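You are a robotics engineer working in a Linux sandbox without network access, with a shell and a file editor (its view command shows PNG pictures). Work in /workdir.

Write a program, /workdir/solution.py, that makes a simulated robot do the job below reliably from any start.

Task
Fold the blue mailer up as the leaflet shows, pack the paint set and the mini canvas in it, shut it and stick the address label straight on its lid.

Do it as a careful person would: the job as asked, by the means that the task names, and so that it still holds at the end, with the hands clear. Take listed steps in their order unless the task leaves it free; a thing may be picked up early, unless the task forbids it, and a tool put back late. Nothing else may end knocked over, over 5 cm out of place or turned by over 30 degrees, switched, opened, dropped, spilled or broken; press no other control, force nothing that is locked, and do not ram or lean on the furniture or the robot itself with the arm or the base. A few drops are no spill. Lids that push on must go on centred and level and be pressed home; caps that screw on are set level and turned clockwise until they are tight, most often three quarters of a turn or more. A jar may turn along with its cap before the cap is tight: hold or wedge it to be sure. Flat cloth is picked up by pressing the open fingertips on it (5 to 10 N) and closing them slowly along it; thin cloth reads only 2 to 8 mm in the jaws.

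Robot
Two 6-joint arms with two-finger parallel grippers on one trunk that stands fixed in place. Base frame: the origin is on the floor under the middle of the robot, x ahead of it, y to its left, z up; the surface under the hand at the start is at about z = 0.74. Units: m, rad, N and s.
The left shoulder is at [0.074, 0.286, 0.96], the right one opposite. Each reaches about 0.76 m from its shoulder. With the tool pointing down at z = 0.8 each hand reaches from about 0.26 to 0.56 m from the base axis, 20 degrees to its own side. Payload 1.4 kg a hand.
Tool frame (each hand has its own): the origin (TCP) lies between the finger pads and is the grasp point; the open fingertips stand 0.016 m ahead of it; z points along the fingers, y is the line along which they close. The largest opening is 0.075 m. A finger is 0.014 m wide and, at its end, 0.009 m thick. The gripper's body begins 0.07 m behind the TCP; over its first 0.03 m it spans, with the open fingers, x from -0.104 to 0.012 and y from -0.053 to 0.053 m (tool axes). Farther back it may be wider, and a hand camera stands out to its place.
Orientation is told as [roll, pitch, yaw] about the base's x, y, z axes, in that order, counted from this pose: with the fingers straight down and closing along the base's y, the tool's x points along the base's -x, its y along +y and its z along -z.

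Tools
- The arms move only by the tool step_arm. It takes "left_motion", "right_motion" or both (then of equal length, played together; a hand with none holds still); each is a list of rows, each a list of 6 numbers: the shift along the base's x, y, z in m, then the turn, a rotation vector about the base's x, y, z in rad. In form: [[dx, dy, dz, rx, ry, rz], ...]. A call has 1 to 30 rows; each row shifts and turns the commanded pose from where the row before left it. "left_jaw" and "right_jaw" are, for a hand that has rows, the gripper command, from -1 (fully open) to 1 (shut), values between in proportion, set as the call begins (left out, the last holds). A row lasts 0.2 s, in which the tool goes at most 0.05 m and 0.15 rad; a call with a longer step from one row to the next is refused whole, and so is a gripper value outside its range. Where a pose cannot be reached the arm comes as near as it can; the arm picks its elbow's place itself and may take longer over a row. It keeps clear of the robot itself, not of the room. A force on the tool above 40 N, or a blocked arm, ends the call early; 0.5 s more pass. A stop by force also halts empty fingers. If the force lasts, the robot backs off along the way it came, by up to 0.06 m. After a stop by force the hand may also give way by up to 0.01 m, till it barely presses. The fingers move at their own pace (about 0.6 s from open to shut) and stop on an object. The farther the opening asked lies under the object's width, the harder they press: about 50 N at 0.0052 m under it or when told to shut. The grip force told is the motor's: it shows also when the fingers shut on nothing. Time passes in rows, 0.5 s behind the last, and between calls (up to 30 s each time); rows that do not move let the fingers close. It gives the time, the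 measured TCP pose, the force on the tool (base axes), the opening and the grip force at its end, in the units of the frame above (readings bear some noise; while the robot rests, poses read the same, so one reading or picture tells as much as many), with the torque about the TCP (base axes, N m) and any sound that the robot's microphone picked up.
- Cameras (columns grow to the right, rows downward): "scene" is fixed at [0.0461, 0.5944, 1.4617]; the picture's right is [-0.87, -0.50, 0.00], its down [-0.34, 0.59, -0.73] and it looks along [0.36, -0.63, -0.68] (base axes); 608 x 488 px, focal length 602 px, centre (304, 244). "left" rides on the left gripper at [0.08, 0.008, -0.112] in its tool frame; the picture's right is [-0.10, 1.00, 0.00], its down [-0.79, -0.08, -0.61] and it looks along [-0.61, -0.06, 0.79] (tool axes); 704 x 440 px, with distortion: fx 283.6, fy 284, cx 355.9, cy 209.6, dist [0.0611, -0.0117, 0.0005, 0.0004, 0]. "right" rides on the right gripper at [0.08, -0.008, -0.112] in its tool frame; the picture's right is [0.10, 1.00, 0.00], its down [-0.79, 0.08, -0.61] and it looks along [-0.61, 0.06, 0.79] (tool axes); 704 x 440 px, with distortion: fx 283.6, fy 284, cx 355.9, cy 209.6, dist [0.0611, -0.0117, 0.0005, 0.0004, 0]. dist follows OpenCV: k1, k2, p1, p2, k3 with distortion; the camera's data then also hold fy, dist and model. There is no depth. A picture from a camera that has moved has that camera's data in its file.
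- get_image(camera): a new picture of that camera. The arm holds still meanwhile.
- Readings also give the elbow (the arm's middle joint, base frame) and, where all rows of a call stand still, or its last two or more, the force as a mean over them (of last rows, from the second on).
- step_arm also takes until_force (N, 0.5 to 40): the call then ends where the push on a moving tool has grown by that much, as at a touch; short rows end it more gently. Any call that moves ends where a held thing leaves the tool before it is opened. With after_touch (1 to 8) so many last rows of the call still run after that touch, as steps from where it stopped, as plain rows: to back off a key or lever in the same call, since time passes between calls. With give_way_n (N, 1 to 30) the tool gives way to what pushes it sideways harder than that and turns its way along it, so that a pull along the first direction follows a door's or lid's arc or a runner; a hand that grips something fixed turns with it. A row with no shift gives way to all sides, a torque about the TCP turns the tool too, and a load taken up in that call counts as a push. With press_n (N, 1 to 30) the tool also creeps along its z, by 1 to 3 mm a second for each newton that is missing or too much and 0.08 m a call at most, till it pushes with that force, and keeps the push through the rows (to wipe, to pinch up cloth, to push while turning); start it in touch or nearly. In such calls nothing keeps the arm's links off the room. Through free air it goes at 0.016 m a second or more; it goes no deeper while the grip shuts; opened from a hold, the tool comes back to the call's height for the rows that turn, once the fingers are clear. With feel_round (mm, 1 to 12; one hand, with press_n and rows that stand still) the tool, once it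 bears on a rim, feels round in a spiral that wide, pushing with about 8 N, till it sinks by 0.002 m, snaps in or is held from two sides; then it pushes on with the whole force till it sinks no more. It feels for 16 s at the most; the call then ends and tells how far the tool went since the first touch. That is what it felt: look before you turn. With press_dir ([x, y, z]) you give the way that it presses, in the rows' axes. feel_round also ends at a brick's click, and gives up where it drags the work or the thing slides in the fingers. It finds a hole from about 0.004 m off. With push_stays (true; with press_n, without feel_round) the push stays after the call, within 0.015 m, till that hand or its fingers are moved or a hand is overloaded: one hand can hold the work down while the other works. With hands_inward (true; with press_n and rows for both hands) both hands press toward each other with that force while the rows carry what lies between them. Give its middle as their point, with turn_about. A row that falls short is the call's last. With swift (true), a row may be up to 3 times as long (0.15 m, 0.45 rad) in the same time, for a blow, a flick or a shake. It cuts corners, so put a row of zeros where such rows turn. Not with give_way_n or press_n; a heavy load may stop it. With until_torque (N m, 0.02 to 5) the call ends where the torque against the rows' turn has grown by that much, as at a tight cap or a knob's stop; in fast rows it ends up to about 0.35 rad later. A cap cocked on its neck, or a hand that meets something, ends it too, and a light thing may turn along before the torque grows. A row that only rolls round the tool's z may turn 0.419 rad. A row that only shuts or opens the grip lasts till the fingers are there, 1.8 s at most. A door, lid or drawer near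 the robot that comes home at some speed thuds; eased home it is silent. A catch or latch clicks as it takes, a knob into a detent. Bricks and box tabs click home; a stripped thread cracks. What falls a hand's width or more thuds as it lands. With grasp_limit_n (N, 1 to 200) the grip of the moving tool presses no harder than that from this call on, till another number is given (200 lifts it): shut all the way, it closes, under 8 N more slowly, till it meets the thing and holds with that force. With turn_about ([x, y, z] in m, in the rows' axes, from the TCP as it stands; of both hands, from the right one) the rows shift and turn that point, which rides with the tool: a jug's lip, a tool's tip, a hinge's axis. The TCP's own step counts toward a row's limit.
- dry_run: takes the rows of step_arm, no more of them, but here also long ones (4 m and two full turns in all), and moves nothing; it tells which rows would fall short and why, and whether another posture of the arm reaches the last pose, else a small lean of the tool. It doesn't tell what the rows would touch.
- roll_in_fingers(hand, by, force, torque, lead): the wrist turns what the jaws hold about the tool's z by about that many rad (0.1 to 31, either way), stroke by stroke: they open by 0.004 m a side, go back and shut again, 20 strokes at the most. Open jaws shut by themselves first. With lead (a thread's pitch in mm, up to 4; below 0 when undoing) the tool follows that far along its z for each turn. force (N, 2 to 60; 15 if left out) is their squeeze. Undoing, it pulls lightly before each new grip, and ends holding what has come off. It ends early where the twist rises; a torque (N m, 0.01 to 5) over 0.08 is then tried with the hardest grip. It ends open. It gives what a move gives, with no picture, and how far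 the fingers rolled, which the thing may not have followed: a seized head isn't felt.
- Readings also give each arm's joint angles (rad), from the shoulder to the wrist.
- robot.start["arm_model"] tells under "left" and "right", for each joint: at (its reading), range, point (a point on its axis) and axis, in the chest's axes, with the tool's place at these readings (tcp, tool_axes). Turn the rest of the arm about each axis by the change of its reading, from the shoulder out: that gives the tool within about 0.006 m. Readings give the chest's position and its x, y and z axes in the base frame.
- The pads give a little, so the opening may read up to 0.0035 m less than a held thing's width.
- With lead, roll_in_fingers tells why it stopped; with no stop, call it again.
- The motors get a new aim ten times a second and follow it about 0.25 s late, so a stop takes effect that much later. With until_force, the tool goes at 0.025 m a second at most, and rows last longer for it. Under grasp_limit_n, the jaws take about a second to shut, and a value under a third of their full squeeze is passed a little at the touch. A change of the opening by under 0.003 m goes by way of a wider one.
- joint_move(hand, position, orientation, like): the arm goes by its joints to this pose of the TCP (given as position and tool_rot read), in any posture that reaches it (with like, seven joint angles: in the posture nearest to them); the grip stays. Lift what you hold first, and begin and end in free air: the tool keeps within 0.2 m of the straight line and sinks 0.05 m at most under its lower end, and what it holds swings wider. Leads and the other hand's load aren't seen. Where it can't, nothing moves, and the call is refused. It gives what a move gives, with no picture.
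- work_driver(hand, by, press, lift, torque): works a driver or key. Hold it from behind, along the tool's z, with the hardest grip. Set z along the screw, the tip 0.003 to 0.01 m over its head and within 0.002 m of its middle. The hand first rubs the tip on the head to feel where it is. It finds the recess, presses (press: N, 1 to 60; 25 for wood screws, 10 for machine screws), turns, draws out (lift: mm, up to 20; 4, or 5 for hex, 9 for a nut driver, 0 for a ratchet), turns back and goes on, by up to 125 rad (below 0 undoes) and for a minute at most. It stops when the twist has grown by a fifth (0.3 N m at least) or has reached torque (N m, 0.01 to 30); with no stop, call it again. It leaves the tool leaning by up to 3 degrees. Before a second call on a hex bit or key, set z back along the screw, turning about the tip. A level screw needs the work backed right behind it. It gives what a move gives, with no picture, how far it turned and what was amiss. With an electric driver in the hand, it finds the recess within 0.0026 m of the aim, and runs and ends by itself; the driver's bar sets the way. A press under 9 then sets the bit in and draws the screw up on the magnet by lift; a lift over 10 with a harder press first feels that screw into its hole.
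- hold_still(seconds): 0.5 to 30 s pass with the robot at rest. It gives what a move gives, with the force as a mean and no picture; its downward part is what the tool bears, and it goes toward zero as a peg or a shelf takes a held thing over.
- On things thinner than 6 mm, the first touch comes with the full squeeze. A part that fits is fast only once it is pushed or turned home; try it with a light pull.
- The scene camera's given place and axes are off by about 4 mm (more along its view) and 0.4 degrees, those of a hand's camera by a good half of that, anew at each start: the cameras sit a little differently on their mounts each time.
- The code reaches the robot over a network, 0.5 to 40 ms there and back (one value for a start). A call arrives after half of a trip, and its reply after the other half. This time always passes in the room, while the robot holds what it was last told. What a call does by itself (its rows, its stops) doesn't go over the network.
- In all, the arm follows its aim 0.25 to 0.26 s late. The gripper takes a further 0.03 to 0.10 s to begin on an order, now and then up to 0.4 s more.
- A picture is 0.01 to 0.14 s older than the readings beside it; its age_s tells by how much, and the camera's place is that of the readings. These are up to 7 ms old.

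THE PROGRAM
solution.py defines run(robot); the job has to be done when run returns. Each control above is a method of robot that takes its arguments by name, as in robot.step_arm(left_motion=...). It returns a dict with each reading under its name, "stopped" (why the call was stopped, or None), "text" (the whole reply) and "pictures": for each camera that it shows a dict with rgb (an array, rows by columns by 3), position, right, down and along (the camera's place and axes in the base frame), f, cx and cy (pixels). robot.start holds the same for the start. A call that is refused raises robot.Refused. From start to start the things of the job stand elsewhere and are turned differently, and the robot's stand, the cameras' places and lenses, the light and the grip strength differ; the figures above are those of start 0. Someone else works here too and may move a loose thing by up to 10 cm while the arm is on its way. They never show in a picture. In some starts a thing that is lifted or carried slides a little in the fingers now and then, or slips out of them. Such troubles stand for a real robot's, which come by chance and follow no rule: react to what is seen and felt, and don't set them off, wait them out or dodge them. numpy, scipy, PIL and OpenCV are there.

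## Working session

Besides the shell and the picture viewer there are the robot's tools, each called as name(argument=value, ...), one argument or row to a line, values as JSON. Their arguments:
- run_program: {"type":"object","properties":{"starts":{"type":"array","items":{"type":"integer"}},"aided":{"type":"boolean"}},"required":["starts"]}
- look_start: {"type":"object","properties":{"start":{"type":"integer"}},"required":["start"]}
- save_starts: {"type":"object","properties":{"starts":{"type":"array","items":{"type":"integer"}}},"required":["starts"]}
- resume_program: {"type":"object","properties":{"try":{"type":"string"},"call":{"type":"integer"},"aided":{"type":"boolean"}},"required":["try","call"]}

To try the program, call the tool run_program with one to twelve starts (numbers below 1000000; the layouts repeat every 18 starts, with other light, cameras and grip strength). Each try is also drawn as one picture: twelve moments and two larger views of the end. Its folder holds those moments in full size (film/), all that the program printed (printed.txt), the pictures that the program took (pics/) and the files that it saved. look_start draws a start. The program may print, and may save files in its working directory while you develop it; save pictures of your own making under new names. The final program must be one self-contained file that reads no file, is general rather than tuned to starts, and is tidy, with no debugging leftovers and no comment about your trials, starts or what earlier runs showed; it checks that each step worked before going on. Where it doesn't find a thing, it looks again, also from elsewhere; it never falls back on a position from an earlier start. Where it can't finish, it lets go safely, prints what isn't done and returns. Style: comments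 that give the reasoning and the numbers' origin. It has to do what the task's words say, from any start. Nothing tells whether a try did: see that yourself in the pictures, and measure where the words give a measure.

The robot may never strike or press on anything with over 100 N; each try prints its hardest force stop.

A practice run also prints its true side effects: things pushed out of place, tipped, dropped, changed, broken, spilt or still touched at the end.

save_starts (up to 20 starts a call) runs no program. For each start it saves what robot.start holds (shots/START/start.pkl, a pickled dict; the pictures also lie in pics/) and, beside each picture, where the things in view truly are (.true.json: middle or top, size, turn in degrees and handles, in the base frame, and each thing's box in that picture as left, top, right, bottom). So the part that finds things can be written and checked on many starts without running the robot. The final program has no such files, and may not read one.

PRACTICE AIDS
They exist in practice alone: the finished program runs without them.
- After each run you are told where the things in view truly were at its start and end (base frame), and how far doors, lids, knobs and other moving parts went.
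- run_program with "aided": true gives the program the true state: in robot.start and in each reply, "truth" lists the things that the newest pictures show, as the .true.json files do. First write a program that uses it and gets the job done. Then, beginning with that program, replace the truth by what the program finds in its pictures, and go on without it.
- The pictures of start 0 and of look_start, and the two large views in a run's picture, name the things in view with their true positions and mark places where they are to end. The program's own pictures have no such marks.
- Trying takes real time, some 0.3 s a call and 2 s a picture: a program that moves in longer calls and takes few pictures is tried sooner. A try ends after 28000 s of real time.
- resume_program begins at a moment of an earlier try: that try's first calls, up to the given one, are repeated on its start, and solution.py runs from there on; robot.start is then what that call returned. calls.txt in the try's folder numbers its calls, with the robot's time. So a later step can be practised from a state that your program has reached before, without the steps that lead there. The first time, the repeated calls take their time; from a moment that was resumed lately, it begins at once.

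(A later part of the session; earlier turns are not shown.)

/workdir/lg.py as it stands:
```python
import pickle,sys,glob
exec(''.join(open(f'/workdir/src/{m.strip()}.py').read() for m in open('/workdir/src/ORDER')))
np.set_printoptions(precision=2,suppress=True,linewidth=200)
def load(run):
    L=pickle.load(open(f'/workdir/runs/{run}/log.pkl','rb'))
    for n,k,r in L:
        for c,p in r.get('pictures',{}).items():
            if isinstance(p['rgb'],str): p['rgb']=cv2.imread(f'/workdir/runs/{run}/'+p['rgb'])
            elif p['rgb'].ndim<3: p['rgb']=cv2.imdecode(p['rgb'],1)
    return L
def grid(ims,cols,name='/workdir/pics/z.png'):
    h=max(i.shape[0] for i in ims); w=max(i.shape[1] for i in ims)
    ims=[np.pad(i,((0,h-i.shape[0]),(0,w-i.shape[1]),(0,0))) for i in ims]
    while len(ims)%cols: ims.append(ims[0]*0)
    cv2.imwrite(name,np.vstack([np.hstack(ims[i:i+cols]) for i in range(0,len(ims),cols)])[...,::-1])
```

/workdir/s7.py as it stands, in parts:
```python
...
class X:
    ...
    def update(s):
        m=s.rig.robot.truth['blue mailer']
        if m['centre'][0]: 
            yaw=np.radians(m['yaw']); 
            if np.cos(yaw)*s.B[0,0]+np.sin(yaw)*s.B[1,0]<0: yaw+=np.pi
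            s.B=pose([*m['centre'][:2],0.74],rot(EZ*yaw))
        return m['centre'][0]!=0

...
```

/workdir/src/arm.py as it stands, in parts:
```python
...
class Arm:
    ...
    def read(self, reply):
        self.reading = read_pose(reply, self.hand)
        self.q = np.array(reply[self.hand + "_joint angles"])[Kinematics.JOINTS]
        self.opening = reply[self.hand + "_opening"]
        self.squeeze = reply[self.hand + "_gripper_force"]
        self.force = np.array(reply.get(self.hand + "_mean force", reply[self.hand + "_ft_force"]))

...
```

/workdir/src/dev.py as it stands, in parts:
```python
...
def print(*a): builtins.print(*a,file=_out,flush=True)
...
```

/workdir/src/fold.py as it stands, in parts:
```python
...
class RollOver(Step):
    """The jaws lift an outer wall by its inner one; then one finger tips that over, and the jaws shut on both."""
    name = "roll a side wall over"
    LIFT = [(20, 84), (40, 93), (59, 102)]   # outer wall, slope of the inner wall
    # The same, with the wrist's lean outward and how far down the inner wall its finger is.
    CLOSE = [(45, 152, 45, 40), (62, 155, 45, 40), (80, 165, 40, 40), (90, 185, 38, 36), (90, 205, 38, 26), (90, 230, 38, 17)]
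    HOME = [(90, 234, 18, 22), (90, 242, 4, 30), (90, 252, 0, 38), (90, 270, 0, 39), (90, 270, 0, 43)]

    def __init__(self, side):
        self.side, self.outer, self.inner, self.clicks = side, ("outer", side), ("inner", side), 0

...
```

```bash
cd /workdir; cat > t9.py <<'E'
exec(open('lg.py').read())
import pickle
for run in ('084_start55','084_start57','084_start58','084_start62','084_start59','084_start60','084_start64'):
    L=pickle.load(open(f'runs/{run}/log.pkl','rb')); M=pickle.load(open(f'runs/{run}/marks.pkl','rb'))
    A={}; rows=[]
    for n,k,r in L[M['a']['n']:M['b']['n']]:
        now={t['name'][12:]:t['now'] for t in r.get('truth',[]) if 'now' in t}; A.update(now)
        h='right' if 'right_motion' in k else 'left'
        rows.append((r['n'],n[:4],h,dict(A),r.get(h+'_opening'),r.get(h+'_gripper_force'),r.get(h+'_ft_force'),r.get(h+'_position')))
    for s in ('left','right'):
        i=next((i for i,x in enumerate(rows) if x[4] is not None and x[4]<0.006 and x[3].get(s+' inner wall',0)+x[3].get(s+' wall top',0)>80 and x[1]=='step'),None)
        if i is None: continue
        print(run[-2:],s[0],' | '.join(f"{x[3][s+' wall top']:.0f},{x[3][s+' inner wall']:.0f} o{x[4]*1000:.0f} S{x[5]:.0f} F{x[6][2]:.0f}" for x in rows[i-5:i+4] if x[1]=='step'))
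E
python3 t9.py
```

```text
55 l 2,39 o60 S2 F16 | 4,48 o49 S2 F14 | 6,54 o43 S2 F15 | 10,65 o29 S2 F8 | 13,77 o15 S1 F10 | 23,71 o4 S46 F17 | 66,67 o2 S23 F8 | 27,65 o2 S23 F9 | 30,38 o75 S0 F-3
55 r 2,40 o59 S1 F21 | 4,51 o48 S2 F17 | 7,60 o38 S2 F14 | 11,69 o25 S2 F12 | 13,78 o15 S7 F11 | 15,78 o5 S20 F13 | 51,82 o2 S22 F9 | 15,77 o3 S23 F8 | 17,44 o75 S0 F-2
57 l 9,67 o28 S1 F13 | 12,77 o15 S7 F14 | 15,75 o6 S1 F4 | 6,86 o2 S28 F13 | 44,87 o2 S27 F15 | 18,73 o2 S27 F6 | 19,47 o75 S0 F-3
57 r 1,41 o65 S0 F19 | 3,59 o47 S0 F19 | 6,68 o35 S1 F19 | 9,78 o23 S0 F15 | 17,74 o15 S14 F15 | 23,72 o5 S49 F16 | 72,61 o3 S21 F12 | 31,61 o3 S20 F6 | 32,42 o75 S0 F-2
58 l 3,53 o50 S0 F23 | 6,62 o39 S1 F22 | 8,74 o27 S1 F17 | 15,75 o16 S12 F16 | 20,72 o6 S15 F18 | 75,58 o2 S23 F16 | 32,60 o2 S22 F8 | 33,40 o75 S0 F-1
58 r 1,34 o69 S0 F18 | 5,51 o46 S2 F14 | 7,60 o35 S1 F14 | 10,68 o26 S1 F10 | 11,76 o17 S0 F13 | 14,79 o3 S32 F12 | 51,80 o2 S23 F12 | 18,74 o2 S24 F6 | 22,43 o75 S0 F-2
62 l 1,36 o69 S0 F21 | 4,50 o49 S2 F17 | 6,59 o38 S3 F17 | 9,69 o27 S1 F11 | 13,78 o14 S9 F14 | 7,86 o3 S39 F13 | 46,86 o3 S23 F10 | 15,77 o2 S23 F4 | 19,46 o75 S0 F-2
62 r 1,31 o70 S0 F20 | 4,49 o52 S3 F23 | 7,57 o42 S6 F23 | 11,67 o30 S0 F16 | 17,74 o16 S12 F17 | 26,67 o4 S37 F16 | 76,56 o3 S21 F11 | 33,59 o3 S21 F8 | 35,37 o75 S0 F-3
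59 l 1,34 o69 S0 F20 | 5,53 o46 S2 F20 | 8,63 o35 S1 F21 | 10,68 o28 S0 F16 | 17,74 o13 S8 F14 | 25,68 o5 S40 F15 | 73,60 o3 S24 F18 | 37,55 o3 S23 F5 | 36,38 o75 S0 F-0
59 r 1,33 o69 S0 F22 | 4,49 o52 S1 F22 | 7,57 o41 S1 F20 | 11,68 o28 S1 F17 | 16,74 o15 S8 F15 | 27,68 o6 S29 F17 | 86,46 o3 S24 F17 | 48,44 o3 S23 F8 | 42,36 o75 S0 F-1
60 l 1,36 o71 S0 F20 | 5,55 o45 S1 F22 | 8,64 o34 S1 F19 | 11,73 o23 S1 F15 | 19,72 o14 S11 F14 | 25,68 o5 S38 F18 | 82,51 o3 S24 F9 | 38,54 o3 S24 F9 | 38,38 o75 S0 F-2
60 r 1,40 o64 S0 F17 | 3,58 o45 S1 F14 | 8,70 o30 S2 F11 | 11,80 o18 S11 F14 | 16,78 o10 S12 F14 | 68,66 o2 S26 F9 | 26,67 o2 S27 F8 | 30,42 o75 S0 F-3
64 l 0,38 o61 S10 F19 | 2,44 o54 S2 F20 | 4,54 o44 S1 F20 | 8,66 o30 S1 F14 | 11,78 o15 S2 F17 | 18,75 o6 S24 F18 | 81,53 o3 S22 F12 | 39,54 o2 S22 F10 | 38,40 o74 S0 F-1
64 r 2,50 o53 S0 F24 | 3,56 o45 S3 F20 | 7,69 o30 S1 F17 | 10,80 o17 S11 F16 | 16,76 o12 S17 F19 | 100,32 o3 S22 F20 | 38,54 o3 S21 F14 | 38,42 o75 S0 F-2
```

```bash
cd /workdir; for s in 55 56 58 59 60 61 64; do echo "== $s"; sed -n '/mark d/,/mark f/p' runs/084_start$s/out.txt | grep -E 'roll a|borne|swung|clamp|drag|click|!!' | sed 's/\[ *-\?[0-9]*\. .*\]//; s/roll a side wall over//; s/((.*//; s/  */ /g' | cut -c1-60 | head -24 | tr '\n' '|' | sed 's/-- /\n/g'; echo; done
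```

```text
== 55

right (26, -1, 0) | borne 17 [87.1, 74.3, 72.2] 26.7 10 20 27 | swung [88.5, 81.2, 77.5] 24.5 1 3 0 | clamp [90.0, 69.9, 110.1] 9.1 21 8 0 | drag [89.7, 77.8, 102.5] 9.1 22 23 0 | borne 17 [89.6, 78.6, 100.5] 24.5 0 6 1 | swung [89.6, 78.5, 100.7] 20.9 0 0 -1 | clamp [89.7, 80.2, 100.2] 9.3 8 8 0 heard: click|
left (26, 1, -7) | borne 24 [86.6, 53.3, 92.7] 27.5 18 27 26 | swung [88.9, 51.5, 110.4] 20.8 1 3 0 | clamp [90.4, 58.0, 120.7] 9.0 7 5 0 | drag [90.4, 60.2, 119.4] 9.1 7 11 0 | borne 24 [89.2, 49.2, 114.3] 24.9 0 33 0 | swung [89.7, 49.7, 114.5] 19.3 1 0 0 | clamp [90.4, 58.1, 120.8] 9.0 7 2 0 | drag [90.4, 60.3, 119.2] 9.1 8 10 0 | borne 24 [89.3, 50.3, 113.7] 24.8 0 32 0 | swung [89.5, 49.3, 116.3] 20.9 1 -1 0 | clamp [90.5, 57.9, 121.0] 9.3 7 0 0 | drag [90.4, 60.3, 119.3] 9.4 7 10 0 |
left (26, 1, 0) (-15, (0, 0), 45)| borne 24 [86.8, 45.7, 100.8] 28.0 18 25 23 | swung [89.0, 49.9, 112.0] 20.7 1 1 0 |
== 56

right (26, -1, 0) | borne 24 [88.6, 92.5, 60.6] 27.2 16 34 25 | swung [89.2, 92.4, 69.7] 21.5 1 2 0 | clamp [90.1, 75.0, 95.2] 14.4 38 10 0 | clamp [90.0, 68.8, 111.2] 8.2 34 9 0 | drag [90.0, 69.0, 111.0] 8.3 34 25 0 |!! stopped in row 1 (right hand): the force on the tool pass|
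right (16, -1, -7)|!! stopped in row 1 (right hand): the force on the tool pass|
right (26, -1, 0)| swung [89.6, 70.3, 105.8] 21.2 0 2 -1 | clamp [89.9, 70.8, 109.2] 9.4 6 4 -1 | drag [89.7, 77.1, 103.2] 9.4 8 13 0 | borne 24 [89.6, 79.2, 100.0] 24.2 0 30 0 | swung [89.6, 79.6, 99.6] 20.7 0 1 0 | clamp [89.7, 80.1, 100.2] 9.5 7 7 0 heard: click|
left (16, 1, 7) | borne 10 [87.3, 65.1, 81.3] 26.5 9 17 35 | swung [88.7, 71.5, 91.9] 21.0 1 3 1 | clamp [90.0, 69.4, 110.7] 8.5 48 8 0 | drag [90.0, 69.4, 110.6] 8.5 49 25 0 | borne 10 [88.7, 60.2, 100.2] 25.4 2 6 0 | swung [88.9, 61.4, 102.3] 21.1 1 2 0 | clamp [90.1, 66.9, 113.0] 8.2 48 5 0 |
== 58

right (26, -1, 0) | borne 17 [87.2, 75.4, 71.7] 26.6 12 20 28 | swung [88.8, 76.2, 88.4] 20.2 1 2 -1 | clamp [89.9, 70.2, 109.8] 9.0 13 8 -1 | drag [89.6, 80.7, 99.6] 9.2 15 16 -1 heard: click|
left (16, 1, 7) | borne 24 [86.8, 48.7, 97.6] 27.3 18 30 27 | swung [90.0, 37.8, 125.5] 19.5 0 1 0 | clamp [90.5, 57.0, 122.1] 8.3 20 7 0 | drag [90.4, 60.0, 119.6] 8.4 19 21 0 |!! stopped in row 1 (left hand): the force on the tool passe|
left (26, 1, -7) (-15, (130, 14), 0)| borne 24 [86.9, 41.5, 104.6] 27.5 21 36 26 | swung [89.6, 46.8, 118.2] 19.0 1 2 0 | clamp [90.5, 58.1, 121.3] 8.3 18 6 1 | drag [90.4, 60.1, 119.4] 8.6 21 22 0 |!! stopped in row 1 (left hand): the force on the tool passe|
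left (26, 1, -7) | borne 24 [88.8, 45.3, 70.4] 24.6 0 29 27 | swung [88.8, 45.3, 70.4] 21.4 0 2 1 | clamp [88.8, 45.3, 70.4] 7.0 0 2 1 | drag [88.8, 45.3, 70.4] 7.0 0 2 0 |!! stopped in row 1 (left hand): the force on the tool passe|<run_path>.Trouble: there is no room to |
== 59

right (16, -1, 7) | borne 24 [88.7, 97.3, 52.8] 27.3 15 26 27 | swung [89.5, 94.9, 66.1] 20.4 5 3 -1 | clamp [90.0, 70.0, 110.0] 8.5 31 10 -1 | drag [90.0, 70.5, 109.6] 8.5 31 25 -1 | borne 24 [89.8, 70.3, 108.2] 24.3 0 32 0 | swung [89.8, 69.9, 108.3] 21.4 0 0 0 | clamp [89.8, 75.7, 104.6] 8.4 31 6 0 | drag [89.8, 75.8, 104.4] 8.4 31 22 -1 | cock 26 [89.6, 80.4, 98.8] 15.9 1 -1 0 heard: click|
left (16, 1, 0) | borne 10 [87.9, 87.0, 59.1] 26.2 7 14 26 | swung [88.9, 94.7, 63.2] 23.2 5 4 0 | clamp [90.0, 69.8, 110.2] 8.7 35 12 0 | drag [90.0, 70.1, 110.0] 8.7 36 28 0 | borne 10 [88.3, 73.1, 86.6] 25.0 1 2 0 | swung [88.5, 75.2, 87.7] 21.3 1 1 0 | clamp [90.0, 68.6, 111.4] 8.8 22 10 0 | drag [89.7, 80.6, 99.8] 9.0 24 24 0 heard: click|
== 60

right (16, -1, 0) | borne 10 [87.4, 78.6, 68.5] 27.5 24 9 26 | swung [88.6, 71.7, 91.9] 20.6 1 2 -1 | clamp [90.0, 69.3, 110.7] 8.2 47 5 -1 | drag [90.0, 69.4, 110.7] 8.2 48 25 -1 | borne 10 [88.3, 64.2, 94.7] 25.4 2 6 0 | swung [88.8, 68.7, 95.2] 20.6 0 1 0 | clamp [89.9, 71.0, 109.1] 8.7 32 9 0 | drag [89.9, 71.2, 108.9] 8.8 32 26 0 | borne 10 [88.4, 63.3, 96.2] 25.1 2 3 0 | swung [88.7, 66.8, 96.2] 21.0 1 2 0 | clamp [90.0, 68.7, 111.3] 8.9 20 10 0 | drag [89.7, 78.1, 102.2] 9.4 21 24 -1 |
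right (26, -1, 0)| swung [89.6, 78.4, 100.7] 20.8 0 2 0 | clamp [89.7, 79.0, 101.3] 9.5 8 9 0 | drag [89.7, 81.0, 99.4] 9.6 9 12 0 heard: click|
left (26, 1, -7) | borne 17 [87.8, 81.8, 64.7] 26.9 16 21 27 | swung [88.6, 85.2, 74.9] 24.0 4 2 1 | clamp [89.9, 71.4, 108.7] 8.6 20 12 1 | drag [89.6, 88.7, 91.8] 9.0 22 26 0 heard: click|
== 61

left (26, 1, -7) | borne 24 [86.9, 68.5, 78.4] 27.3 17 30 26 | swung [88.3, 68.8, 90.5] 24.0 0 2 -1 | clamp [89.9, 71.7, 108.5] 8.3 34 3 -1 | drag [89.9, 71.7, 108.5] 8.3 34 17 -1 | borne 24 [88.8, 63.8, 100.4] 25.3 0 31 -1 | swung [88.9, 62.4, 102.8] 21.3 1 0 1 | clamp [90.1, 67.4, 112.6] 8.7 21 0 0 | drag [90.2, 67.5, 112.5] 8.7 21 14 -1 | borne 24 [88.8, 62.9, 101.3] 24.9 0 33 0 | swung [89.4, 61.3, 102.8] 20.4 1 1 0 | clamp [90.1, 67.7, 112.3] 9.0 11 6 0 | drag [89.8, 73.9, 106.3] 9.2 12 16 -1 |
== 64

right (26, -1, 0) | borne 17 [88.4, 91.4, 58.2] 26.8 11 22 26 | swung [89.5, 91.4, 70.7] 20.2 40 5 0 | clamp [89.2, 74.7, 97.2] 12.9 40 12 0 | clamp [89.8, 70.3, 108.5] 9.2 28 12 0 | drag [89.9, 71.1, 109.1] 8.7 27 26 -1 | borne 17 [89.8, 70.3, 108.1] 24.9 0 4 0 | swung [89.8, 70.0, 108.2] 21.1 0 1 0 | clamp [89.9, 71.1, 109.0] 8.7 32 4 0 | drag [89.9, 71.2, 108.9] 8.7 33 23 0 | borne 17 [88.8, 78.6, 87.6] 23.0 1 4 0 | swung [89.1, 75.0, 96.3] 21.1 0 1 0 | clamp [89.9, 72.3, 107.8] 9.0 10 8 0 | drag [89.6, 86.6, 93.8] 9.4 12 18 0 heard: click|
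left (26, 1, -7) | borne 24 [88.8, 98.0, 57.3] 26.9 17 30 28 | swung [88.9, 92.2, 69.9] 21.0 1 1 0 | clamp [89.9, 70.1, 109.9] 8.5 32 7 -1 | drag [89.9, 70.6, 109.5] 8.5 32 23 -2 | cock 0 [89.7, 79.7, 100.7] 8.7 35 -2 -1 heard: click|
```

```bash
cd /workdir; cat util.py; cat src/see.py src/things.py src/survey.py; grep -n "^def \|^[A-Z_, ]* = " src/kin.py src/hand.py src/blank.py
```

```text
def sub(f,a,b,n=1):
    s=open(f).read(); assert a in s,(f,a); open(f,'w').write(s.replace(a,b) if n==0 else s.replace(a,b,n))
def cut(f,a,b,new=''):
    s=open(f).read(); i=s.index(a); j=s.index(b,i) if b else len(s); open(f,'w').write(s[:i]+new+s[j:])


class Camera:
    """A picture with its lens, and the pose (columns: right, down, along) it was taken from."""

    def __init__(self, picture):
        self.rgb = np.asarray(picture["rgb"])
        self.f = np.array([picture["f"], picture.get("fy", picture["f"])])
        # The given centre counts from the picture's corner, numpy from the first pixel's middle.
        self.centre = np.array([picture["cx"], picture["cy"]]) - 0.5
        self.dist = np.array(picture.get("dist", np.zeros(5)), float)
        axes = np.array([picture["right"], picture["down"], picture["along"]], float).T
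        self.T = pose(picture["position"], Rotation.from_matrix(axes).as_matrix())
        self.given, self.arm = self.T, None
        self.hidden, self.colours = np.zeros(self.rgb.shape[:2], np.uint8), {}

    @property
    def chroma(self):
        return self.rgb[..., 2].astype(np.float32) - self.rgb[..., 0]

    @property
    def blue(self):
        return self.chroma / (self.rgb[..., 2].astype(np.float32) + self.rgb[..., 0] + 20)

    def shows(self, colour):
        """1 where the picture has a colour, else 0. The limits lie between what the things show in any light."""
        if not self.colours:
            blue, light = self.blue, self.rgb.max(-1)
            # Colour casts and glare differ, so the other colours are told from the table as it looks in this picture.
            table = np.median(np.r_[blue[(blue < -0.06) & (light > 85)][::7], -0.12])
            warm = blue < 0.5 * table
            grey, orange = ~warm & (blue < 0.2), (blue < 1.4 * table - 0.04) & (light > 85)
            masks = {"card": blue > 0.22, "wood": warm & ~orange & (light > 85), "orange": orange,
                     "white": grey & (light > 135), "dark": grey & (light < 125)}
            self.colours = {name: np.packbits(mask & (self.hidden == 0)) for name, mask in masks.items()}
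        return np.unpackbits(self.colours[colour], count=self.hidden.size).reshape(self.hidden.shape).astype(np.float32)

    def hide(self, balls):
        """Marks what lies behind the hull of some balls."""
        depth = (balls[:, :3] - self.T[:3, 3]) @ self.T[:3, 2]
        balls = balls[depth > 0.02]
        # The balls cut the corners of the fingers' roots, which are nearest to the hand's camera.
        margin = np.interp(depth[depth > 0.02], [0.08, 0.14], [0.008, 0.002])[:, None, None]
        if len(balls):
            ring = np.array([(math.cos(a), math.sin(a), 0) for a in np.arange(8) * np.pi / 4]) @ self.T[:3, :3].T
            pixels = self.project(balls[:, None, :3] + (balls[:, None, 3:] + margin) * ring).reshape(-1, 2)
            cv2.fillConvexPoly(self.hidden, cv2.convexHull(pixels.astype(np.int32)), 1)

    def project(self, points, T=None):
        T = self.T if T is None else T
        p = (np.asarray(points, float) - T[:3, 3]) @ T[:3, :3]
        z = np.maximum(p[..., 2], 1e-3)
        x, y = p[..., 0] / z, p[..., 1] / z
        k1, k2, p1, p2, k3 = self.dist
        r2 = np.minimum(x * x + y * y, 3.0)   # the polynomial holds inside the picture only
        g = 1 + r2 * (k1 + r2 * (k2 + r2 * k3))
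        out = np.stack([x * g + 2 * p1 * x * y + p2 * (r2 + 2 * x * x),
                        y * g + p1 * (r2 + 2 * y * y) + 2 * p2 * x * y], -1)
        return out * self.f + self.centre

    def rays(self, pixels):
        K = np.array([[self.f[0], 0, self.centre[0]], [0, self.f[1], self.centre[1]], [0, 0, 1]])
        p = cv2.undistortPoints(np.asarray(pixels, float).reshape(-1, 1, 2), K, self.dist).reshape(-1, 2)
        return np.c_[p, np.ones(len(p))] @ self.T[:3, :3].T

    def on_plane(self, pixels, z):
        d = self.rays(pixels)
        return self.T[:3, 3] + d * ((z - self.T[2, 3]) / d[:, 2])[:, None]

    def inside(self, pixels, border=2):
        h, w = self.rgb.shape[:2]
        return ((pixels[..., 0] > border) & (pixels[..., 0] < w - 1 - border)
                & (pixels[..., 1] > border) & (pixels[..., 1] < h - 1 - border))


def sample(image, pixels):
    p = np.asarray(pixels, np.float32)
    flat = p.reshape(-1, p.shape[-2], 2) if p.ndim > 2 else p[None]
    out = cv2.remap(image, flat[..., 0], flat[..., 1], cv2.INTER_LINEAR, borderMode=cv2.BORDER_REPLICATE)
    return out.reshape(p.shape[:-1] + image.shape[2:])


class Thing:
    """A loose thing, known by the colour and the size (m) of its top."""

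    def __init__(self, name, colour, length, width, height):
        self.name, self.colour, self.height = name, colour, height
        self.half = np.array([length, width, height]) / 2
        self.outline = np.array(box_corners(-1, 1, -1, 1)) * self.half[:2]
        self.T = None   # on the table under its middle
        self.packed = self.moved_aside = False

    def box(self):
        return shifted(self.T, self.height / 2 * EZ), self.half

    def grasp(self, flip, tilt):
        """The tool pose across its width, in its own frame; the fingertips stay 4 mm above what it lies on."""
        axes = rot((flip < 0) * np.pi * EZ) @ DOWN @ rot(math.radians(tilt) * EY)
        return with_tip([0, 0, 0.004 + 0.006 * abs(math.sin(math.radians(tilt)))], axes)

    def layers(self):
        """Outlines on its top, each with what its colours count for it."""
        return [(self.outline, {self.colour: 1, "wood": -1, "card": -0.5})]

    def silhouette(self, camera):
        return 1 - camera.shows("wood") - camera.shows("card") - camera.hidden

    def find(self, cameras, within=None):
        """Looks for it all over the table, or within some distance of where it was. Gives how well it fits (0 to 1)."""
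        cell, corner, shape = 0.004, np.array([0.1, -0.66]), (170, 290)
        if within:
            corner, shape = self.T[:2, 3] - within - 0.1, (round(2 * (within + 0.1) / cell),) * 2
        layers = []
        for outline, colours in self.layers():
            votes = (sum(weight * camera.shows(colour) for colour, weight in colours.items()) for camera in cameras)
            layers.append((outline, mosaic(cameras, votes, cell, corner, shape, TABLE + self.height)))
        T, quality = match_outlines(layers, cell, corner, 3, 6)
        if quality > 0.35:
            self.T = self.refined(cameras, T)
        return quality

    def refined(self, cameras, T):
        """The pose near T at which its rim best fits its silhouette in the nearest pictures."""
        rim, normals = edge_points(self.outline, 0.003)
        views = []
        for camera in sorted(cameras, key=lambda c: np.linalg.norm(c.T[:3, 3] - T[:3, 3])):
            # Where a side is turned to the camera, its lower edge is the rim.
            facing = dot(apply(inv(T), camera.T[:3, 3]) - rim, normals) > 0
            points = rim + (self.height - 2 * self.half[2] * facing)[:, None] * EZ
            pixels = camera.project(apply(T, points + np.array([-0.008, 0.008])[:, None, None] * normals))
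            seen = (camera.inside(pixels) & (sample(camera.hidden, pixels) == 0)).all(0)
            if seen.mean() > 0.6 and len(views) < 6:
                views.append((camera, cv2.GaussianBlur(self.silhouette(camera), (0, 0), 1), points[seen], normals[seen]))

        def moved(x):
            return T @ pose([x[0], x[1], 0], rot(x[2] / self.half[0] * EZ))

        def misfit(x, depths):
            return sum((np.sign(depths) @ sample(image, camera.project(apply(moved(x), points + depths[:, None, None] * out)))).sum()
                       for camera, image, points, out in views)

        x = np.zeros(3)
        for reach in (0.006, 0.002):
            x = optimize.minimize(misfit, x, (np.linspace(-reach, reach, 6),), "Nelder-Mead", options={
                "initial_simplex": x + reach * np.eye(4, 3), "xatol": 1e-4, "fatol": 1.0}).x
        return moved(x)


class Label(Thing):
    """The label, which sticks out over the front edge of its dark feeder; its y runs toward the feeder."""
    BEHIND, FEEDER = 0.0475, np.array([0.06, 0.059, 0.0375])   # the feeder's middle from the label's; its half sizes

    def __init__(self):
        super().__init__("label", "white", 0.054, 0.07, 0)
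        self.height = 2 * self.FEEDER[2]

    def box(self):
        return self.T @ pose([0, self.BEHIND, self.height / 2]), self.FEEDER

    def layers(self):
        x, y, _ = self.FEEDER
        top = box_corners(-x, x, self.BEHIND - y, self.BEHIND + y)
        notch = self.outline[[0, 3, 2, 1]].clip([-1, self.BEHIND - y], 1)
        return [(self.outline, {"white": 1, "dark": -1, "wood": -1, "card": -1}),
                (np.vstack([top[:1], notch, top[1:]]), {"dark": 1, "white": -1, "wood": -1, "card": -1})]

    def silhouette(self, camera):
        return camera.shows("white")


def loose_things():
    return Thing("paint set", "orange", 0.11, 0.038, 0.018), Thing("canvas", "white", 0.076, 0.051, 0.017), Label()


def parked(arm):
    """Out of the cameras' way, above everything that stands on the table."""
    return pose([0.25, arm.side * 0.42, 0.98], DOWN)


def attitude(arm, yaw=0, outward=0, back=0):
    """Tool axes: turned inward by yaw, the wrist then leaning to its own side and to the robot (degrees)."""
    lean = np.radians([-arm.side * outward, -back, 0])
    return rot(lean) @ rot(np.radians(-arm.side * yaw) * EZ) @ DOWN


# The attitudes span those in which the hands later work; every other one is taken from higher up.
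SURVEY_ATTITUDES = [(0, 0, 0), (0, 25, -15), (0, 45, 0), (-45, 35, 0), (-70, 15, 10), (-45, 0, 0), (0, -20, 10),
                    (0, 0, 35), (45, 30, 25), (85, 0, 30), (90, 35, 0), (90, 0, 0), (45, 15, -20), (40, 0, 0)]


def survey_pose(arm, lens, blank, axes, clearance):
    """The pose in this attitude from which the hand's camera sees most of the blank's rim."""
    height = TABLE + clearance - (OPEN_HAND[:, :3] @ axes.T)[:, 2].min()
    rim = apply(blank, RIM[::4])
    # The leaflet stands just behind the blank.
    farthest = max(0.50, rim[:, 0].max())
    options = []
    for x, y in itertools.product(np.arange(0.22, 0.47, 0.03), np.arange(-0.08, 0.27, 0.03)):
        T = pose([x, arm.side * y, height], axes)
        shape = placed(T, OPEN_HAND)
        if shape[:, 0].max() < farthest and trunk_gap(shape) > 0.04:
            pixels = lens.project(rim, T @ arm.mount)
            # The gripper hides the picture's lower half; a view from nearer the middle is sharper.
            seen = lens.inside(pixels, 15) & (pixels[:, 1] < 250)
            options.append((-seen.mean() + 0.5 * np.linalg.norm(T[:2, 3] - rim[:, :2].mean(0)), x, y, T))
    for *_, T in sorted(options)[:25]:
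        if arm.kin.margin(arm.kin.posture(T)) > 0.08:
            return T
    return None


def fit_calibration(rig, sightings, blank):
    """Both arms' calibrations and the blank's pose, from camera poses that were seen against the blank."""
    arms = list(rig.arms.values())
    size = len(Arm.SPREAD)
    weights = {id(c): c.arm.weight(c.q) for c, _, _ in sightings if c.arm}
    whiten = [np.linalg.inv(np.linalg.cholesky(covariance)) for _, _, covariance in sightings]

    def unpack(z):
        fixes = {arm: Arm.USUAL + Arm.SPREAD * z[3 + k * size:3 + (k + 1) * size] for k, arm in enumerate(arms)}
        return on_table(*(np.r_[blank[:2, 3], yaw_of(blank)] + 0.05 * z[:3])), fixes

    def errors(z):
        place, fixes = unpack(z)
        out = [z]
        for (camera, seen, _), W in zip(sightings, whiten):
            arm, T = camera.arm, camera.given
            if arm:
                T = arm.correction(camera.q, fixes[arm], weights[id(camera)]) @ camera.reading @ arm.lens(fixes[arm])
            d = inv(place @ seen) @ T
            out.append(W @ np.r_[d[:3, 3], cv2.Rodrigues(d[:3, :3])[0].ravel()])
        return np.concatenate(out)

    z, left_over, _ = least_squares(errors, np.zeros(3 + 2 * size), 1e-3, 4.0, 3)
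    place, fixes = unpack(z)
    for arm in arms:
        command = arm.solve(arm.aim)[0]
        arm.fix = fixes[arm]
        arm.aim = arm.correction(arm.q) @ command
    return place, left_over[len(z):].reshape(-1, 6)


def calibrate(bench):
    """Finds the flat blank and uses it as the target on which both arms are calibrated. Gives it and all the views."""
    rig, arms = bench.rig, bench.arms
    start = [Camera(p) for p in rig.robot.start["pictures"].values()]
    bench.park()
    views = [rig.look(name) for name in ("scene",) + HANDS]
    blank, quality = find_blank(start + views)
    if quality < 0.5:
        raise Trouble("the flat mailer isn't to be seen")
    for arm in arms:
        lens = Camera(rig.robot.start["pictures"][arm.hand])
        # The first two views are of the things on the arm's own side.
        poses = [pose([0.36, arm.side * 0.33, 0.96], attitude(arm, -40)), pose([0.36, arm.side * 0.2, 0.96], attitude(arm, 40))]
        # 0.1 m clears the label feeder, the tallest thing near the blank.
        poses += [survey_pose(arm, lens, blank, attitude(arm, *angles), 0.15 - 0.05 * (k % 4 > 0))
                  for k, angles in enumerate(SURVEY_ATTITUDES)]
        for T in poses:
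            if T is not None:
                with contextlib.suppress(Trouble):
                    bench.travel(arm, T)
                    views.append(rig.look(arm.hand))
        bench.park(arm)
    sightings = []
    for camera in views:
        found = locate_camera(camera, blank, 0.12 if camera.arm else 0.02)
        if found:
            # How far the scene camera's given pose may be off.
            given = np.diag([0.004, 0.004, 0.008, 0.007, 0.007, 0.007]) ** 2 * (camera.arm is None)
            sightings.append((camera, found[0], found[1] + given))
    blank, errors = fit_calibration(rig, sightings, blank)
    for camera in views[1:]:
        camera.T = camera.arm.correction(camera.q) @ camera.reading @ camera.arm.lens()
    for camera, seen, _ in sightings:
        camera.T = blank @ seen
    debug('calibration', len(sightings), len(views), np.sqrt((errors ** 2).mean(0)))
    return blank, views
src/kin.py:15:EX, EY, EZ = np.eye(3)
src/kin.py:16:HANDS = ("left", "right")
src/kin.py:17:TABLE = 0.740
src/kin.py:18:DOWN = np.diag([-1.0, 1.0, -1.0])   # tool axes (columns) at tool_rot = 0
src/kin.py:21:def unit(v):
src/kin.py:26:def cross(a, b):
src/kin.py:31:def dot(a, b):
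src/kin.py:35:def rot(vec):
src/kin.py:40:def rotvec(matrix):
src/kin.py:44:def wrap(angle):
src/kin.py:48:def pose(position=(0, 0, 0), axes=None):
src/kin.py:49:    T = np.eye(4)
src/kin.py:56:def inv(T):
src/kin.py:60:def apply(T, points):
src/kin.py:64:def turn_about(point, axis, angle):
src/kin.py:65:    R = rot(np.asarray(axis, float) * angle)
src/kin.py:69:def between(A, B, s):
src/kin.py:75:def shifted(T, shift):
src/kin.py:79:def nudged(T, step):
src/kin.py:84:def on_table(x, y, yaw):
src/kin.py:88:def yaw_of(T):
src/kin.py:92:def least_squares(errors, x, step, scale=None, rounds=4):
src/kin.py:97:        J = np.array([(errors(x + d) - e) / step for d in step * np.eye(len(x))]).T
src/kin.py:107:def read_pose(reply, hand):
src/kin.py:108:    R = Rotation.from_euler("xyz", reply[hand + "_tool_rot"]).as_matrix() @ DOWN
src/kin.py:114:    JOINTS = [0, 1, 3, 4, 5, 6]
src/kin.py:116:    WRIST = np.array([-0.044, 0.0, -0.1663])
src/kin.py:117:    UPPER_ARM, FOREARM, WRIST_LINK = 0.264, 0.2523, 0.074
src/kin.py:126:        R = np.array(m["tool_axes"], float).T
src/kin.py:137:            T = T @ turn_about(p, a, d)
src/hand.py:3:TIP = 0.0135   # from the TCP to where the fingertips touch
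src/hand.py:6:def tool(tip, along, across):
src/hand.py:13:def tip_of(T):
src/hand.py:17:def with_tip(tip, axes):
src/hand.py:21:def hand_parts(opening):
src/hand.py:38:def hand_shape(opening):
src/hand.py:42:SHUT_HAND = hand_shape(0.0)
src/hand.py:43:AJAR_HAND = hand_shape(0.03)
src/hand.py:44:OPEN_HAND = hand_shape(0.075)
src/hand.py:47:def outermost(hand, count):
src/hand.py:55:OUTERMOST = outermost(OPEN_HAND, 40)
src/hand.py:58:def upper(hand, beyond):
src/hand.py:63:def placed(T, balls):
src/hand.py:69:def box_distance(points, T, half):
src/hand.py:75:def gap_between(a, b):
src/hand.py:79:def trunk_distance(points):
src/hand.py:86:def trunk_gap(balls):
src/hand.py:91:FINGER_EDGES = np.array([(x, side * (0.0072 + 0.19 * d), TIP - d) for d in np.arange(0, 0.04, 0.001)
src/blank.py:3:CARD = 0.003
src/blank.py:5:HALF_OUTLINE = np.array([
src/blank.py:12:OUTLINE = np.vstack([HALF_OUTLINE, (HALF_OUTLINE * [-1, 1])[-2:0:-1]])
src/blank.py:15:def box_corners(u0, u1, v0, v1):
src/blank.py:19:def edge_points(polygon, step=0.004, shortest=0.012):
src/blank.py:32:RIM, RIM_NORMALS = edge_points(OUTLINE)
src/blank.py:35:def match_rim(camera, T, blank, reach):
src/blank.py:63:def card_evidence(camera):
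src/blank.py:68:def table_map(camera, image, cell, corner, shape, z=TABLE):
src/blank.py:76:def mosaic(cameras, images, cell, corner, shape, z):
src/blank.py:87:def match_outlines(layers, cell, corner, band, turn):
src/blank.py:107:def find_blank(cameras):
src/blank.py:114:GRID = np.array([(x, y, 0) for x in np.arange(-0.24, 0.24, 0.01) for y in np.arange(-0.14, 0.29, 0.01)])
src/blank.py:115:GRID_SIGN = np.array([cv2.pointPolygonTest(OUTLINE.astype(np.float32), (x, y), False) for x, y, _ in GRID])
src/blank.py:118:def locate_camera(camera, blank, doubt):
src/blank.py:130:    T = camera.T
src/blank.py:133:        T = max((T @ pose(axes=rot(turn)) for turn in turns), key=overlap)
src/blank.py:142:        T = nudged(T, x[:6])
```

```bash
cd /workdir; cat src/blank.py; cat t7.py; sed -n '/mark a/,$p' runs/084_start54/out.txt | grep -E '^--|aside|station|!!|Trouble|find' | cut -c1-140;  grep -E 'aside|find' runs/084_start64/out.txt | cut -c1-140
```

```text
CARD = 0.003
# The right half of the blank's outline (mm): x along the floor, y towards the lid.
HALF_OUTLINE = np.array([
    (0, -98), (7, -101), (10, -108.2), (85, -108.2), (88, -105.6), (105.6, -104.4), (131, -89.8), (131, -55),
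    (128, -52), (131, -50.3), (149.4, -50.3), (149.4, -46), (154, -46), (212, -43), (212, -9), (215, -7),
    (215, 7), (212, 9), (212, 43), (154, 46), (149.4, 46), (149.4, 50.3), (131, 50.3), (128, 52), (131, 55),
    (131, 89.8), (105.6, 104.4), (88, 105.6), (85, 108.2), (79, 109.5), (90, 113.2), (103, 121.2), (116, 134.3),
    (128, 150), (128, 177.4), (79.8, 195.4), (79.4, 202.5), (73.6, 203), (73.7, 235), (71, 243), (66.3, 249.3),
    (59.6, 253.5), (52, 255.3), (0, 255.3)]) / 1000
OUTLINE = np.vstack([HALF_OUTLINE, (HALF_OUTLINE * [-1, 1])[-2:0:-1]])


def box_corners(u0, u1, v0, v1):
    return [(u0, v0), (u1, v0), (u1, v1), (u0, v1)]


def edge_points(polygon, step=0.004, shortest=0.012):
    """Points along a counter-clockwise polygon, clear of its corners, and their outward normals."""
    points, normals = [], []
    for a, b in zip(polygon, np.roll(polygon, -1, 0)):
        length = np.linalg.norm(b - a)
        if length >= shortest:
            t = (b - a) / length
            for s in np.linspace(0.003, length - 0.003, int((length - 0.006) / step) + 1):
                points.append([*(a + t * s), 0])
                normals.append([t[1], -t[0], 0])
    return np.array(points), np.array(normals)


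RIM, RIM_NORMALS = edge_points(OUTLINE)


def match_rim(camera, T, blank, reach):
    """Where the flat blank's rim shows against the table, up to reach pixels from where it is expected.

    Gives the rim's points (blank frame), the pixels found and the direction in which each was sought.
    """
    normals = RIM_NORMALS @ blank[:3, :3].T
    # Where the cut face is turned to the camera, its lower edge borders on the table.
    facing = ((T[:3, 3] - apply(blank, RIM)) * normals).sum(1) > 0
    local = RIM + np.where(facing, 0, CARD)[:, None] * EZ
    points = apply(blank, local)
    p = camera.project(points, T)
    t = camera.project(points + 0.001 * np.cross(EZ, normals), T) - p
    n = np.c_[t[:, 1], -t[:, 0]]
    n /= np.linalg.norm(n, axis=1)[:, None] + 1e-9
    n *= np.sign(((camera.project(points + 0.001 * normals, T) - p) * n).sum(1))[:, None]
    s = np.arange(-reach - 4, reach + 4.01, 0.5)
    pixels = p[:, None] + s[None, :, None] * n[:, None]
    blue, chroma = sample(camera.blue, pixels), sample(camera.chroma, pixels)
    good = (blue[:, :-16] > 0.22) & (blue[:, 16:] < -0.03) & camera.inside(pixels[:, 8:-8], 4)
    drop = (chroma[:, 6:-10] - chroma[:, 10:-6]) * good
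    best = np.argmax(drop * (1 - 0.3 * np.abs(s[8:-8]) / reach), 1)
    ok = good[np.arange(len(best)), best]
    window = best[:, None] + np.arange(2, 15)
    weight = np.maximum(-np.diff(np.take_along_axis(chroma, window, 1)), 0) ** 2
    offset = (weight * (s[window][:, :-1] + 0.25)).sum(1) / (weight.sum(1) + 1e-6)
    return local[ok], (p + offset[:, None] * n)[ok], n[ok]


def card_evidence(camera):
    """+1 where the picture shows blue card, -1 where it shows the table, else 0."""
    return camera.shows("card") - camera.shows("wood")


def table_map(camera, image, cell, corner, shape, z=TABLE):
    """An image as seen from straight above; rows run along x, columns along y."""
    points = np.dstack([*(np.indices(shape) * cell + np.reshape(corner, (2, 1, 1))), np.full(shape, z)])
    pixels = camera.project(points)
    seen = camera.inside(pixels) & ((points - camera.T[:3, 3]) @ camera.T[:3, 2] > 0.05)
    return (sample(image, pixels).T * seen.T).T


def mosaic(cameras, images, cell, corner, shape, z):
    """The mean of some images as seen from above; near and steep views count most."""
    points = np.dstack([*(np.indices(shape) * cell + np.reshape(corner, (2, 1, 1))), np.full(shape, z)])
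    total, weights = 0, 1e-9
    for camera, image in zip(cameras, images):
        sharpness = (camera.T[2, 3] - z) * camera.f[0] ** 2 / np.linalg.norm(points - camera.T[:3, 3], axis=-1) ** 3
        total = total + np.abs(sharpness) * table_map(camera, image, cell, corner, shape, z)
        weights = weights + np.abs(sharpness) * table_map(camera, np.float32(1 - camera.hidden), cell, corner, shape, z)
    return total / weights


def match_outlines(layers, cell, corner, band, turn):
    """The place on the table where some outlines best fit their maps of evidence, and how well (0 to 1)."""
    half = math.ceil(max(np.linalg.norm(outline, axis=1).max() for outline, _ in layers) / cell) + band
    best = (0.0, None)
    for yaw in np.radians(np.arange(0, 360, turn)):
        score = 0
        for outline, evidence in layers:
            inside = np.zeros((2 * half + 1,) * 2, np.uint8)
            corners = (outline @ rot(yaw * EZ)[:2, :2].T / cell + half)[:, ::-1]
            cv2.fillPoly(inside, [np.round(corners * 16).astype(np.int32)], 1, shift=4)
            # Evidence inside the outline counts for it, evidence in a band round it against it.
            around = cv2.dilate(inside, np.ones((2 * band + 1,) * 2)) - inside
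            template = (inside / inside.sum() - around / around.sum()) / 2 / len(layers)
            score = score + cv2.filter2D(np.float32(evidence), -1, template, borderType=cv2.BORDER_CONSTANT)
        at = np.unravel_index(score.argmax(), score.shape)
        if score[at] > best[0]:
            best = (score[at], on_table(*(corner + np.array(at) * cell), yaw))
    return best[1], best[0]


def find_blank(cameras):
    """The flat blank's pose to within a centimetre or two, and how well it fits."""
    cell, corner = 0.006, np.array([-0.1, -0.6])
    evidence = sum(table_map(c, card_evidence(c), cell, corner, (160, 200)) for c in cameras)
    return match_outlines([(OUTLINE, np.clip(evidence, -1, 1))], cell, corner, 4, 3)


GRID = np.array([(x, y, 0) for x in np.arange(-0.24, 0.24, 0.01) for y in np.arange(-0.14, 0.29, 0.01)])
GRID_SIGN = np.array([cv2.pointPolygonTest(OUTLINE.astype(np.float32), (x, y), False) for x, y, _ in GRID])


def locate_camera(camera, blank, doubt):
    """The camera's pose against the flat blank, with its covariance; None if too little of the rim shows.

    The pose that the camera comes with may be off by doubt (rad).
    """
    evidence = cv2.GaussianBlur(card_evidence(camera), (0, 0), 2)
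    points = apply(blank, GRID)

    def overlap(T):
        pixels = camera.project(points, T)
        return (sample(evidence, pixels) * camera.inside(pixels)) @ GRID_SIGN

    T = camera.T
    for span in (doubt, doubt / 3):
        turns = itertools.product(np.linspace(-span, span, 7), np.linspace(-span, span, 7), (-span / 2, 0, span / 2))
        T = max((T @ pose(axes=rot(turn)) for turn in turns), key=overlap)
    for reach in (14, 9, 5, 3, 2):
        local, pixels, normals = match_rim(camera, T, blank, reach)
        if len(local) < 60:
            return None
        # The seventh unknown is how far blur makes the card seem to spread (pixels).
        x, errors, information = least_squares(
            lambda x: np.r_[((camera.project(apply(blank, local), nudged(T, x[:6])) - pixels) * normals).sum(1) + x[6],
                            8 * (x[6] + 0.55)], np.zeros(7), 1e-6, reach / 5, 2)
        T = nudged(T, x[:6])
    if np.median(np.abs(errors)) > 0.6:
        return None
    # The rim's errors go together along each edge, so a pixel each; the rest is the joints' play.
    return inv(blank) @ T, np.linalg.inv(information)[:6, :6] + np.diag([0.0003] * 3 + [0.001] * 3) ** 2
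exec(open('sv.py').read()); import os
def bench_for(run):
    f=f'/tmp/room_{run}.pkl'
    if not os.path.exists(f) and not os.path.exists(f'runs/{run}/survey.pkl'):
        e=pickle.load(open(f'runs/{run}/marks.pkl','rb'))['a']['extra']; pickle.dump((e['B'],e['heights'].astype(float),e['table'],e['things']),open(f,'wb'))
    if not os.path.exists(f):
        blank,views,truth=survey(run)
        for c in views:
            if c.hand:
                for part in hand_parts(0.075)[:3]: c.hide(placed(c.T@inv(rig.arms[c.hand].lens()),part))
        things=loose_things()
        for t in things: t.find(views)
        room=Room.mapped(views,blank,[t.box() for t in things]); pickle.dump((blank,room.heights,room.table,[t.T for t in things]),open(f,'wb'))
    blank,h,tb,Ts=pickle.load(open(f,'rb')); b=Bench(rig); b.mailer=Mailer(blank); b.room=Room(h,tb)
    for t,T in zip(b.things,Ts): t.T=T
    b.room.set_things([t.box() for t in b.things])
    def slide(arm,way,st): print(' slide',arm.hand[0],way.how[0],len(st),end=''); b.mailer=b.mailer.moved(st[-1])
    b.slide=slide; b.look=lambda a=None:None; b.park=lambda *a:None
    return b
def fake(f): return lambda s,b,*a: setattr(b,'mailer',f(s,b.mailer)) or print(' <'+s.name.split(' ',2)[-1]+'>',end='')
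Crease.run=fake(lambda s,m: m.folded({s.flap:95 if s.goal else s.enough+7}|({("front ear",1):-35,("front ear",-1):-35} if s.flap=='front' else {}) if s.end==s.flap else {s.flap:37,s.end:37}))
BackWall.run=fake(lambda s,m: m.folded({"back": 90, "lid": -56, "tuck": 30,("back ear",1):-45,("back ear",-1):-45})); Ear.run=fake(lambda s,m: m.folded({s.ear:86}))
RollOver.run=fake(lambda s,m: setattr(s,'clicks',1) or with_side(m,s.side,90,270).folded({('front ear',s.side):90,('back ear',s.side):90,'front':90,'back':90}))
BendTuck.run=fake(lambda s,m: m.folded({'tuck':80,'lid':-58})); Shut.run=fake(lambda s,m: m.folded({'tuck':90,'lid':90}))
def pk(s,b,arm,way,*a): s.thing.packed=True; b.note_things(); print(' <',s.name,arm.hand,way.how,'>',end='')
Pack.run=pk
def lb(s,b,arm,way,holder,hold): s.label.packed=True; print(' <label',arm.hand,way.how,hold.how,round(math.degrees(yaw_of(s.place))),'>',end='')
StickLabel.run=lb; SmoothLabel.run=fake(lambda s,m:m)
def carry(b,thing,arm,flip,tilt,goal,lift): print(' aside',thing.name,thing.T[:2,3],goal[:2,3],arm.hand,tilt,end=''); thing.T=goal; b.note_things()
Bench.carry=carry
def debug(*a):
    if a[0]=='station' and os.environ.get('V'): print(a[1:],end='')
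if __name__=='__main__':
  for run in sys.argv[1:]:
    b=bench_for(run); t=time.time(); print('\n',run,end='')
    try:
        while b.make_room(0.03): pass
        b.do(creases()); b.do([Ear('front',s) for s in (1,-1)]); b.do([BackWall()])
        b.do([Ear('back',s) for s in (1,-1)])
        b.do([RollOver(s) for s in (1,-1)])
        for s in (BendTuck(),Pack(b,b.goods[0],0),Pack(b,b.goods[1],0.018),Shut([StickLabel(b,0),StickLabel(b,180)])): b.do([s])
        b.do([StickLabel(b,0),StickLabel(b,180)]); b.do([SmoothLabel()])
    except Trouble as e: print(' !!',e)
    print(' time',round(time.time()-t),flush=True)
import resource; print('MB',resource.getrusage(0).ru_maxrss//1024)
aside paint set [ 0.37 -0.26] right (1, 0) [ 0.52 -0.48]
   find paint set [0.382, -0.266, 0.751] 119.0 2 True  [241.29  84.59   0.  ]
   find paint set [0.532, -0.479, 0.749] -90.0 0 True  [421.76 272.48   0.  ]
-- crease the top flap left (-22, 1)
-- crease the top flap right (22, -1)
station [0.42 0.02] 26 [21.2  27.77 28.   24.41] 70.121
-- crease the front flap left (-30, -1)
station [0.41 0.04] 24 [28. 28. 21.] 36.389
-- crease the tuck flap left (-25, 1)
-- crease the wing flap left (163.7, 1)
aside canvas [ 0.48 -0.33] right (-1, 0) [ 0.44 -0.4 ]
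   find canvas [0.498, -0.33, 0.748] 44.0 0 True  [ -92.69 -357.31    0.  ]
   find canvas [0.451, -0.403, 0.748] -29.0 0 True  [-166.14 -403.6     0.  ]
    raise Trouble("there is no room to " + steps[0].name)
<run_path>.Trouble: there is no room to crease the wing flap
   find paint set [0.496, -0.4, 0.749] 36.0 0 True  [-279.26 -153.11    0.  ]
   find paint set [0.412, -0.091, 0.752] 77.0 0 True packed [0.24 3.15 0.  ]
```

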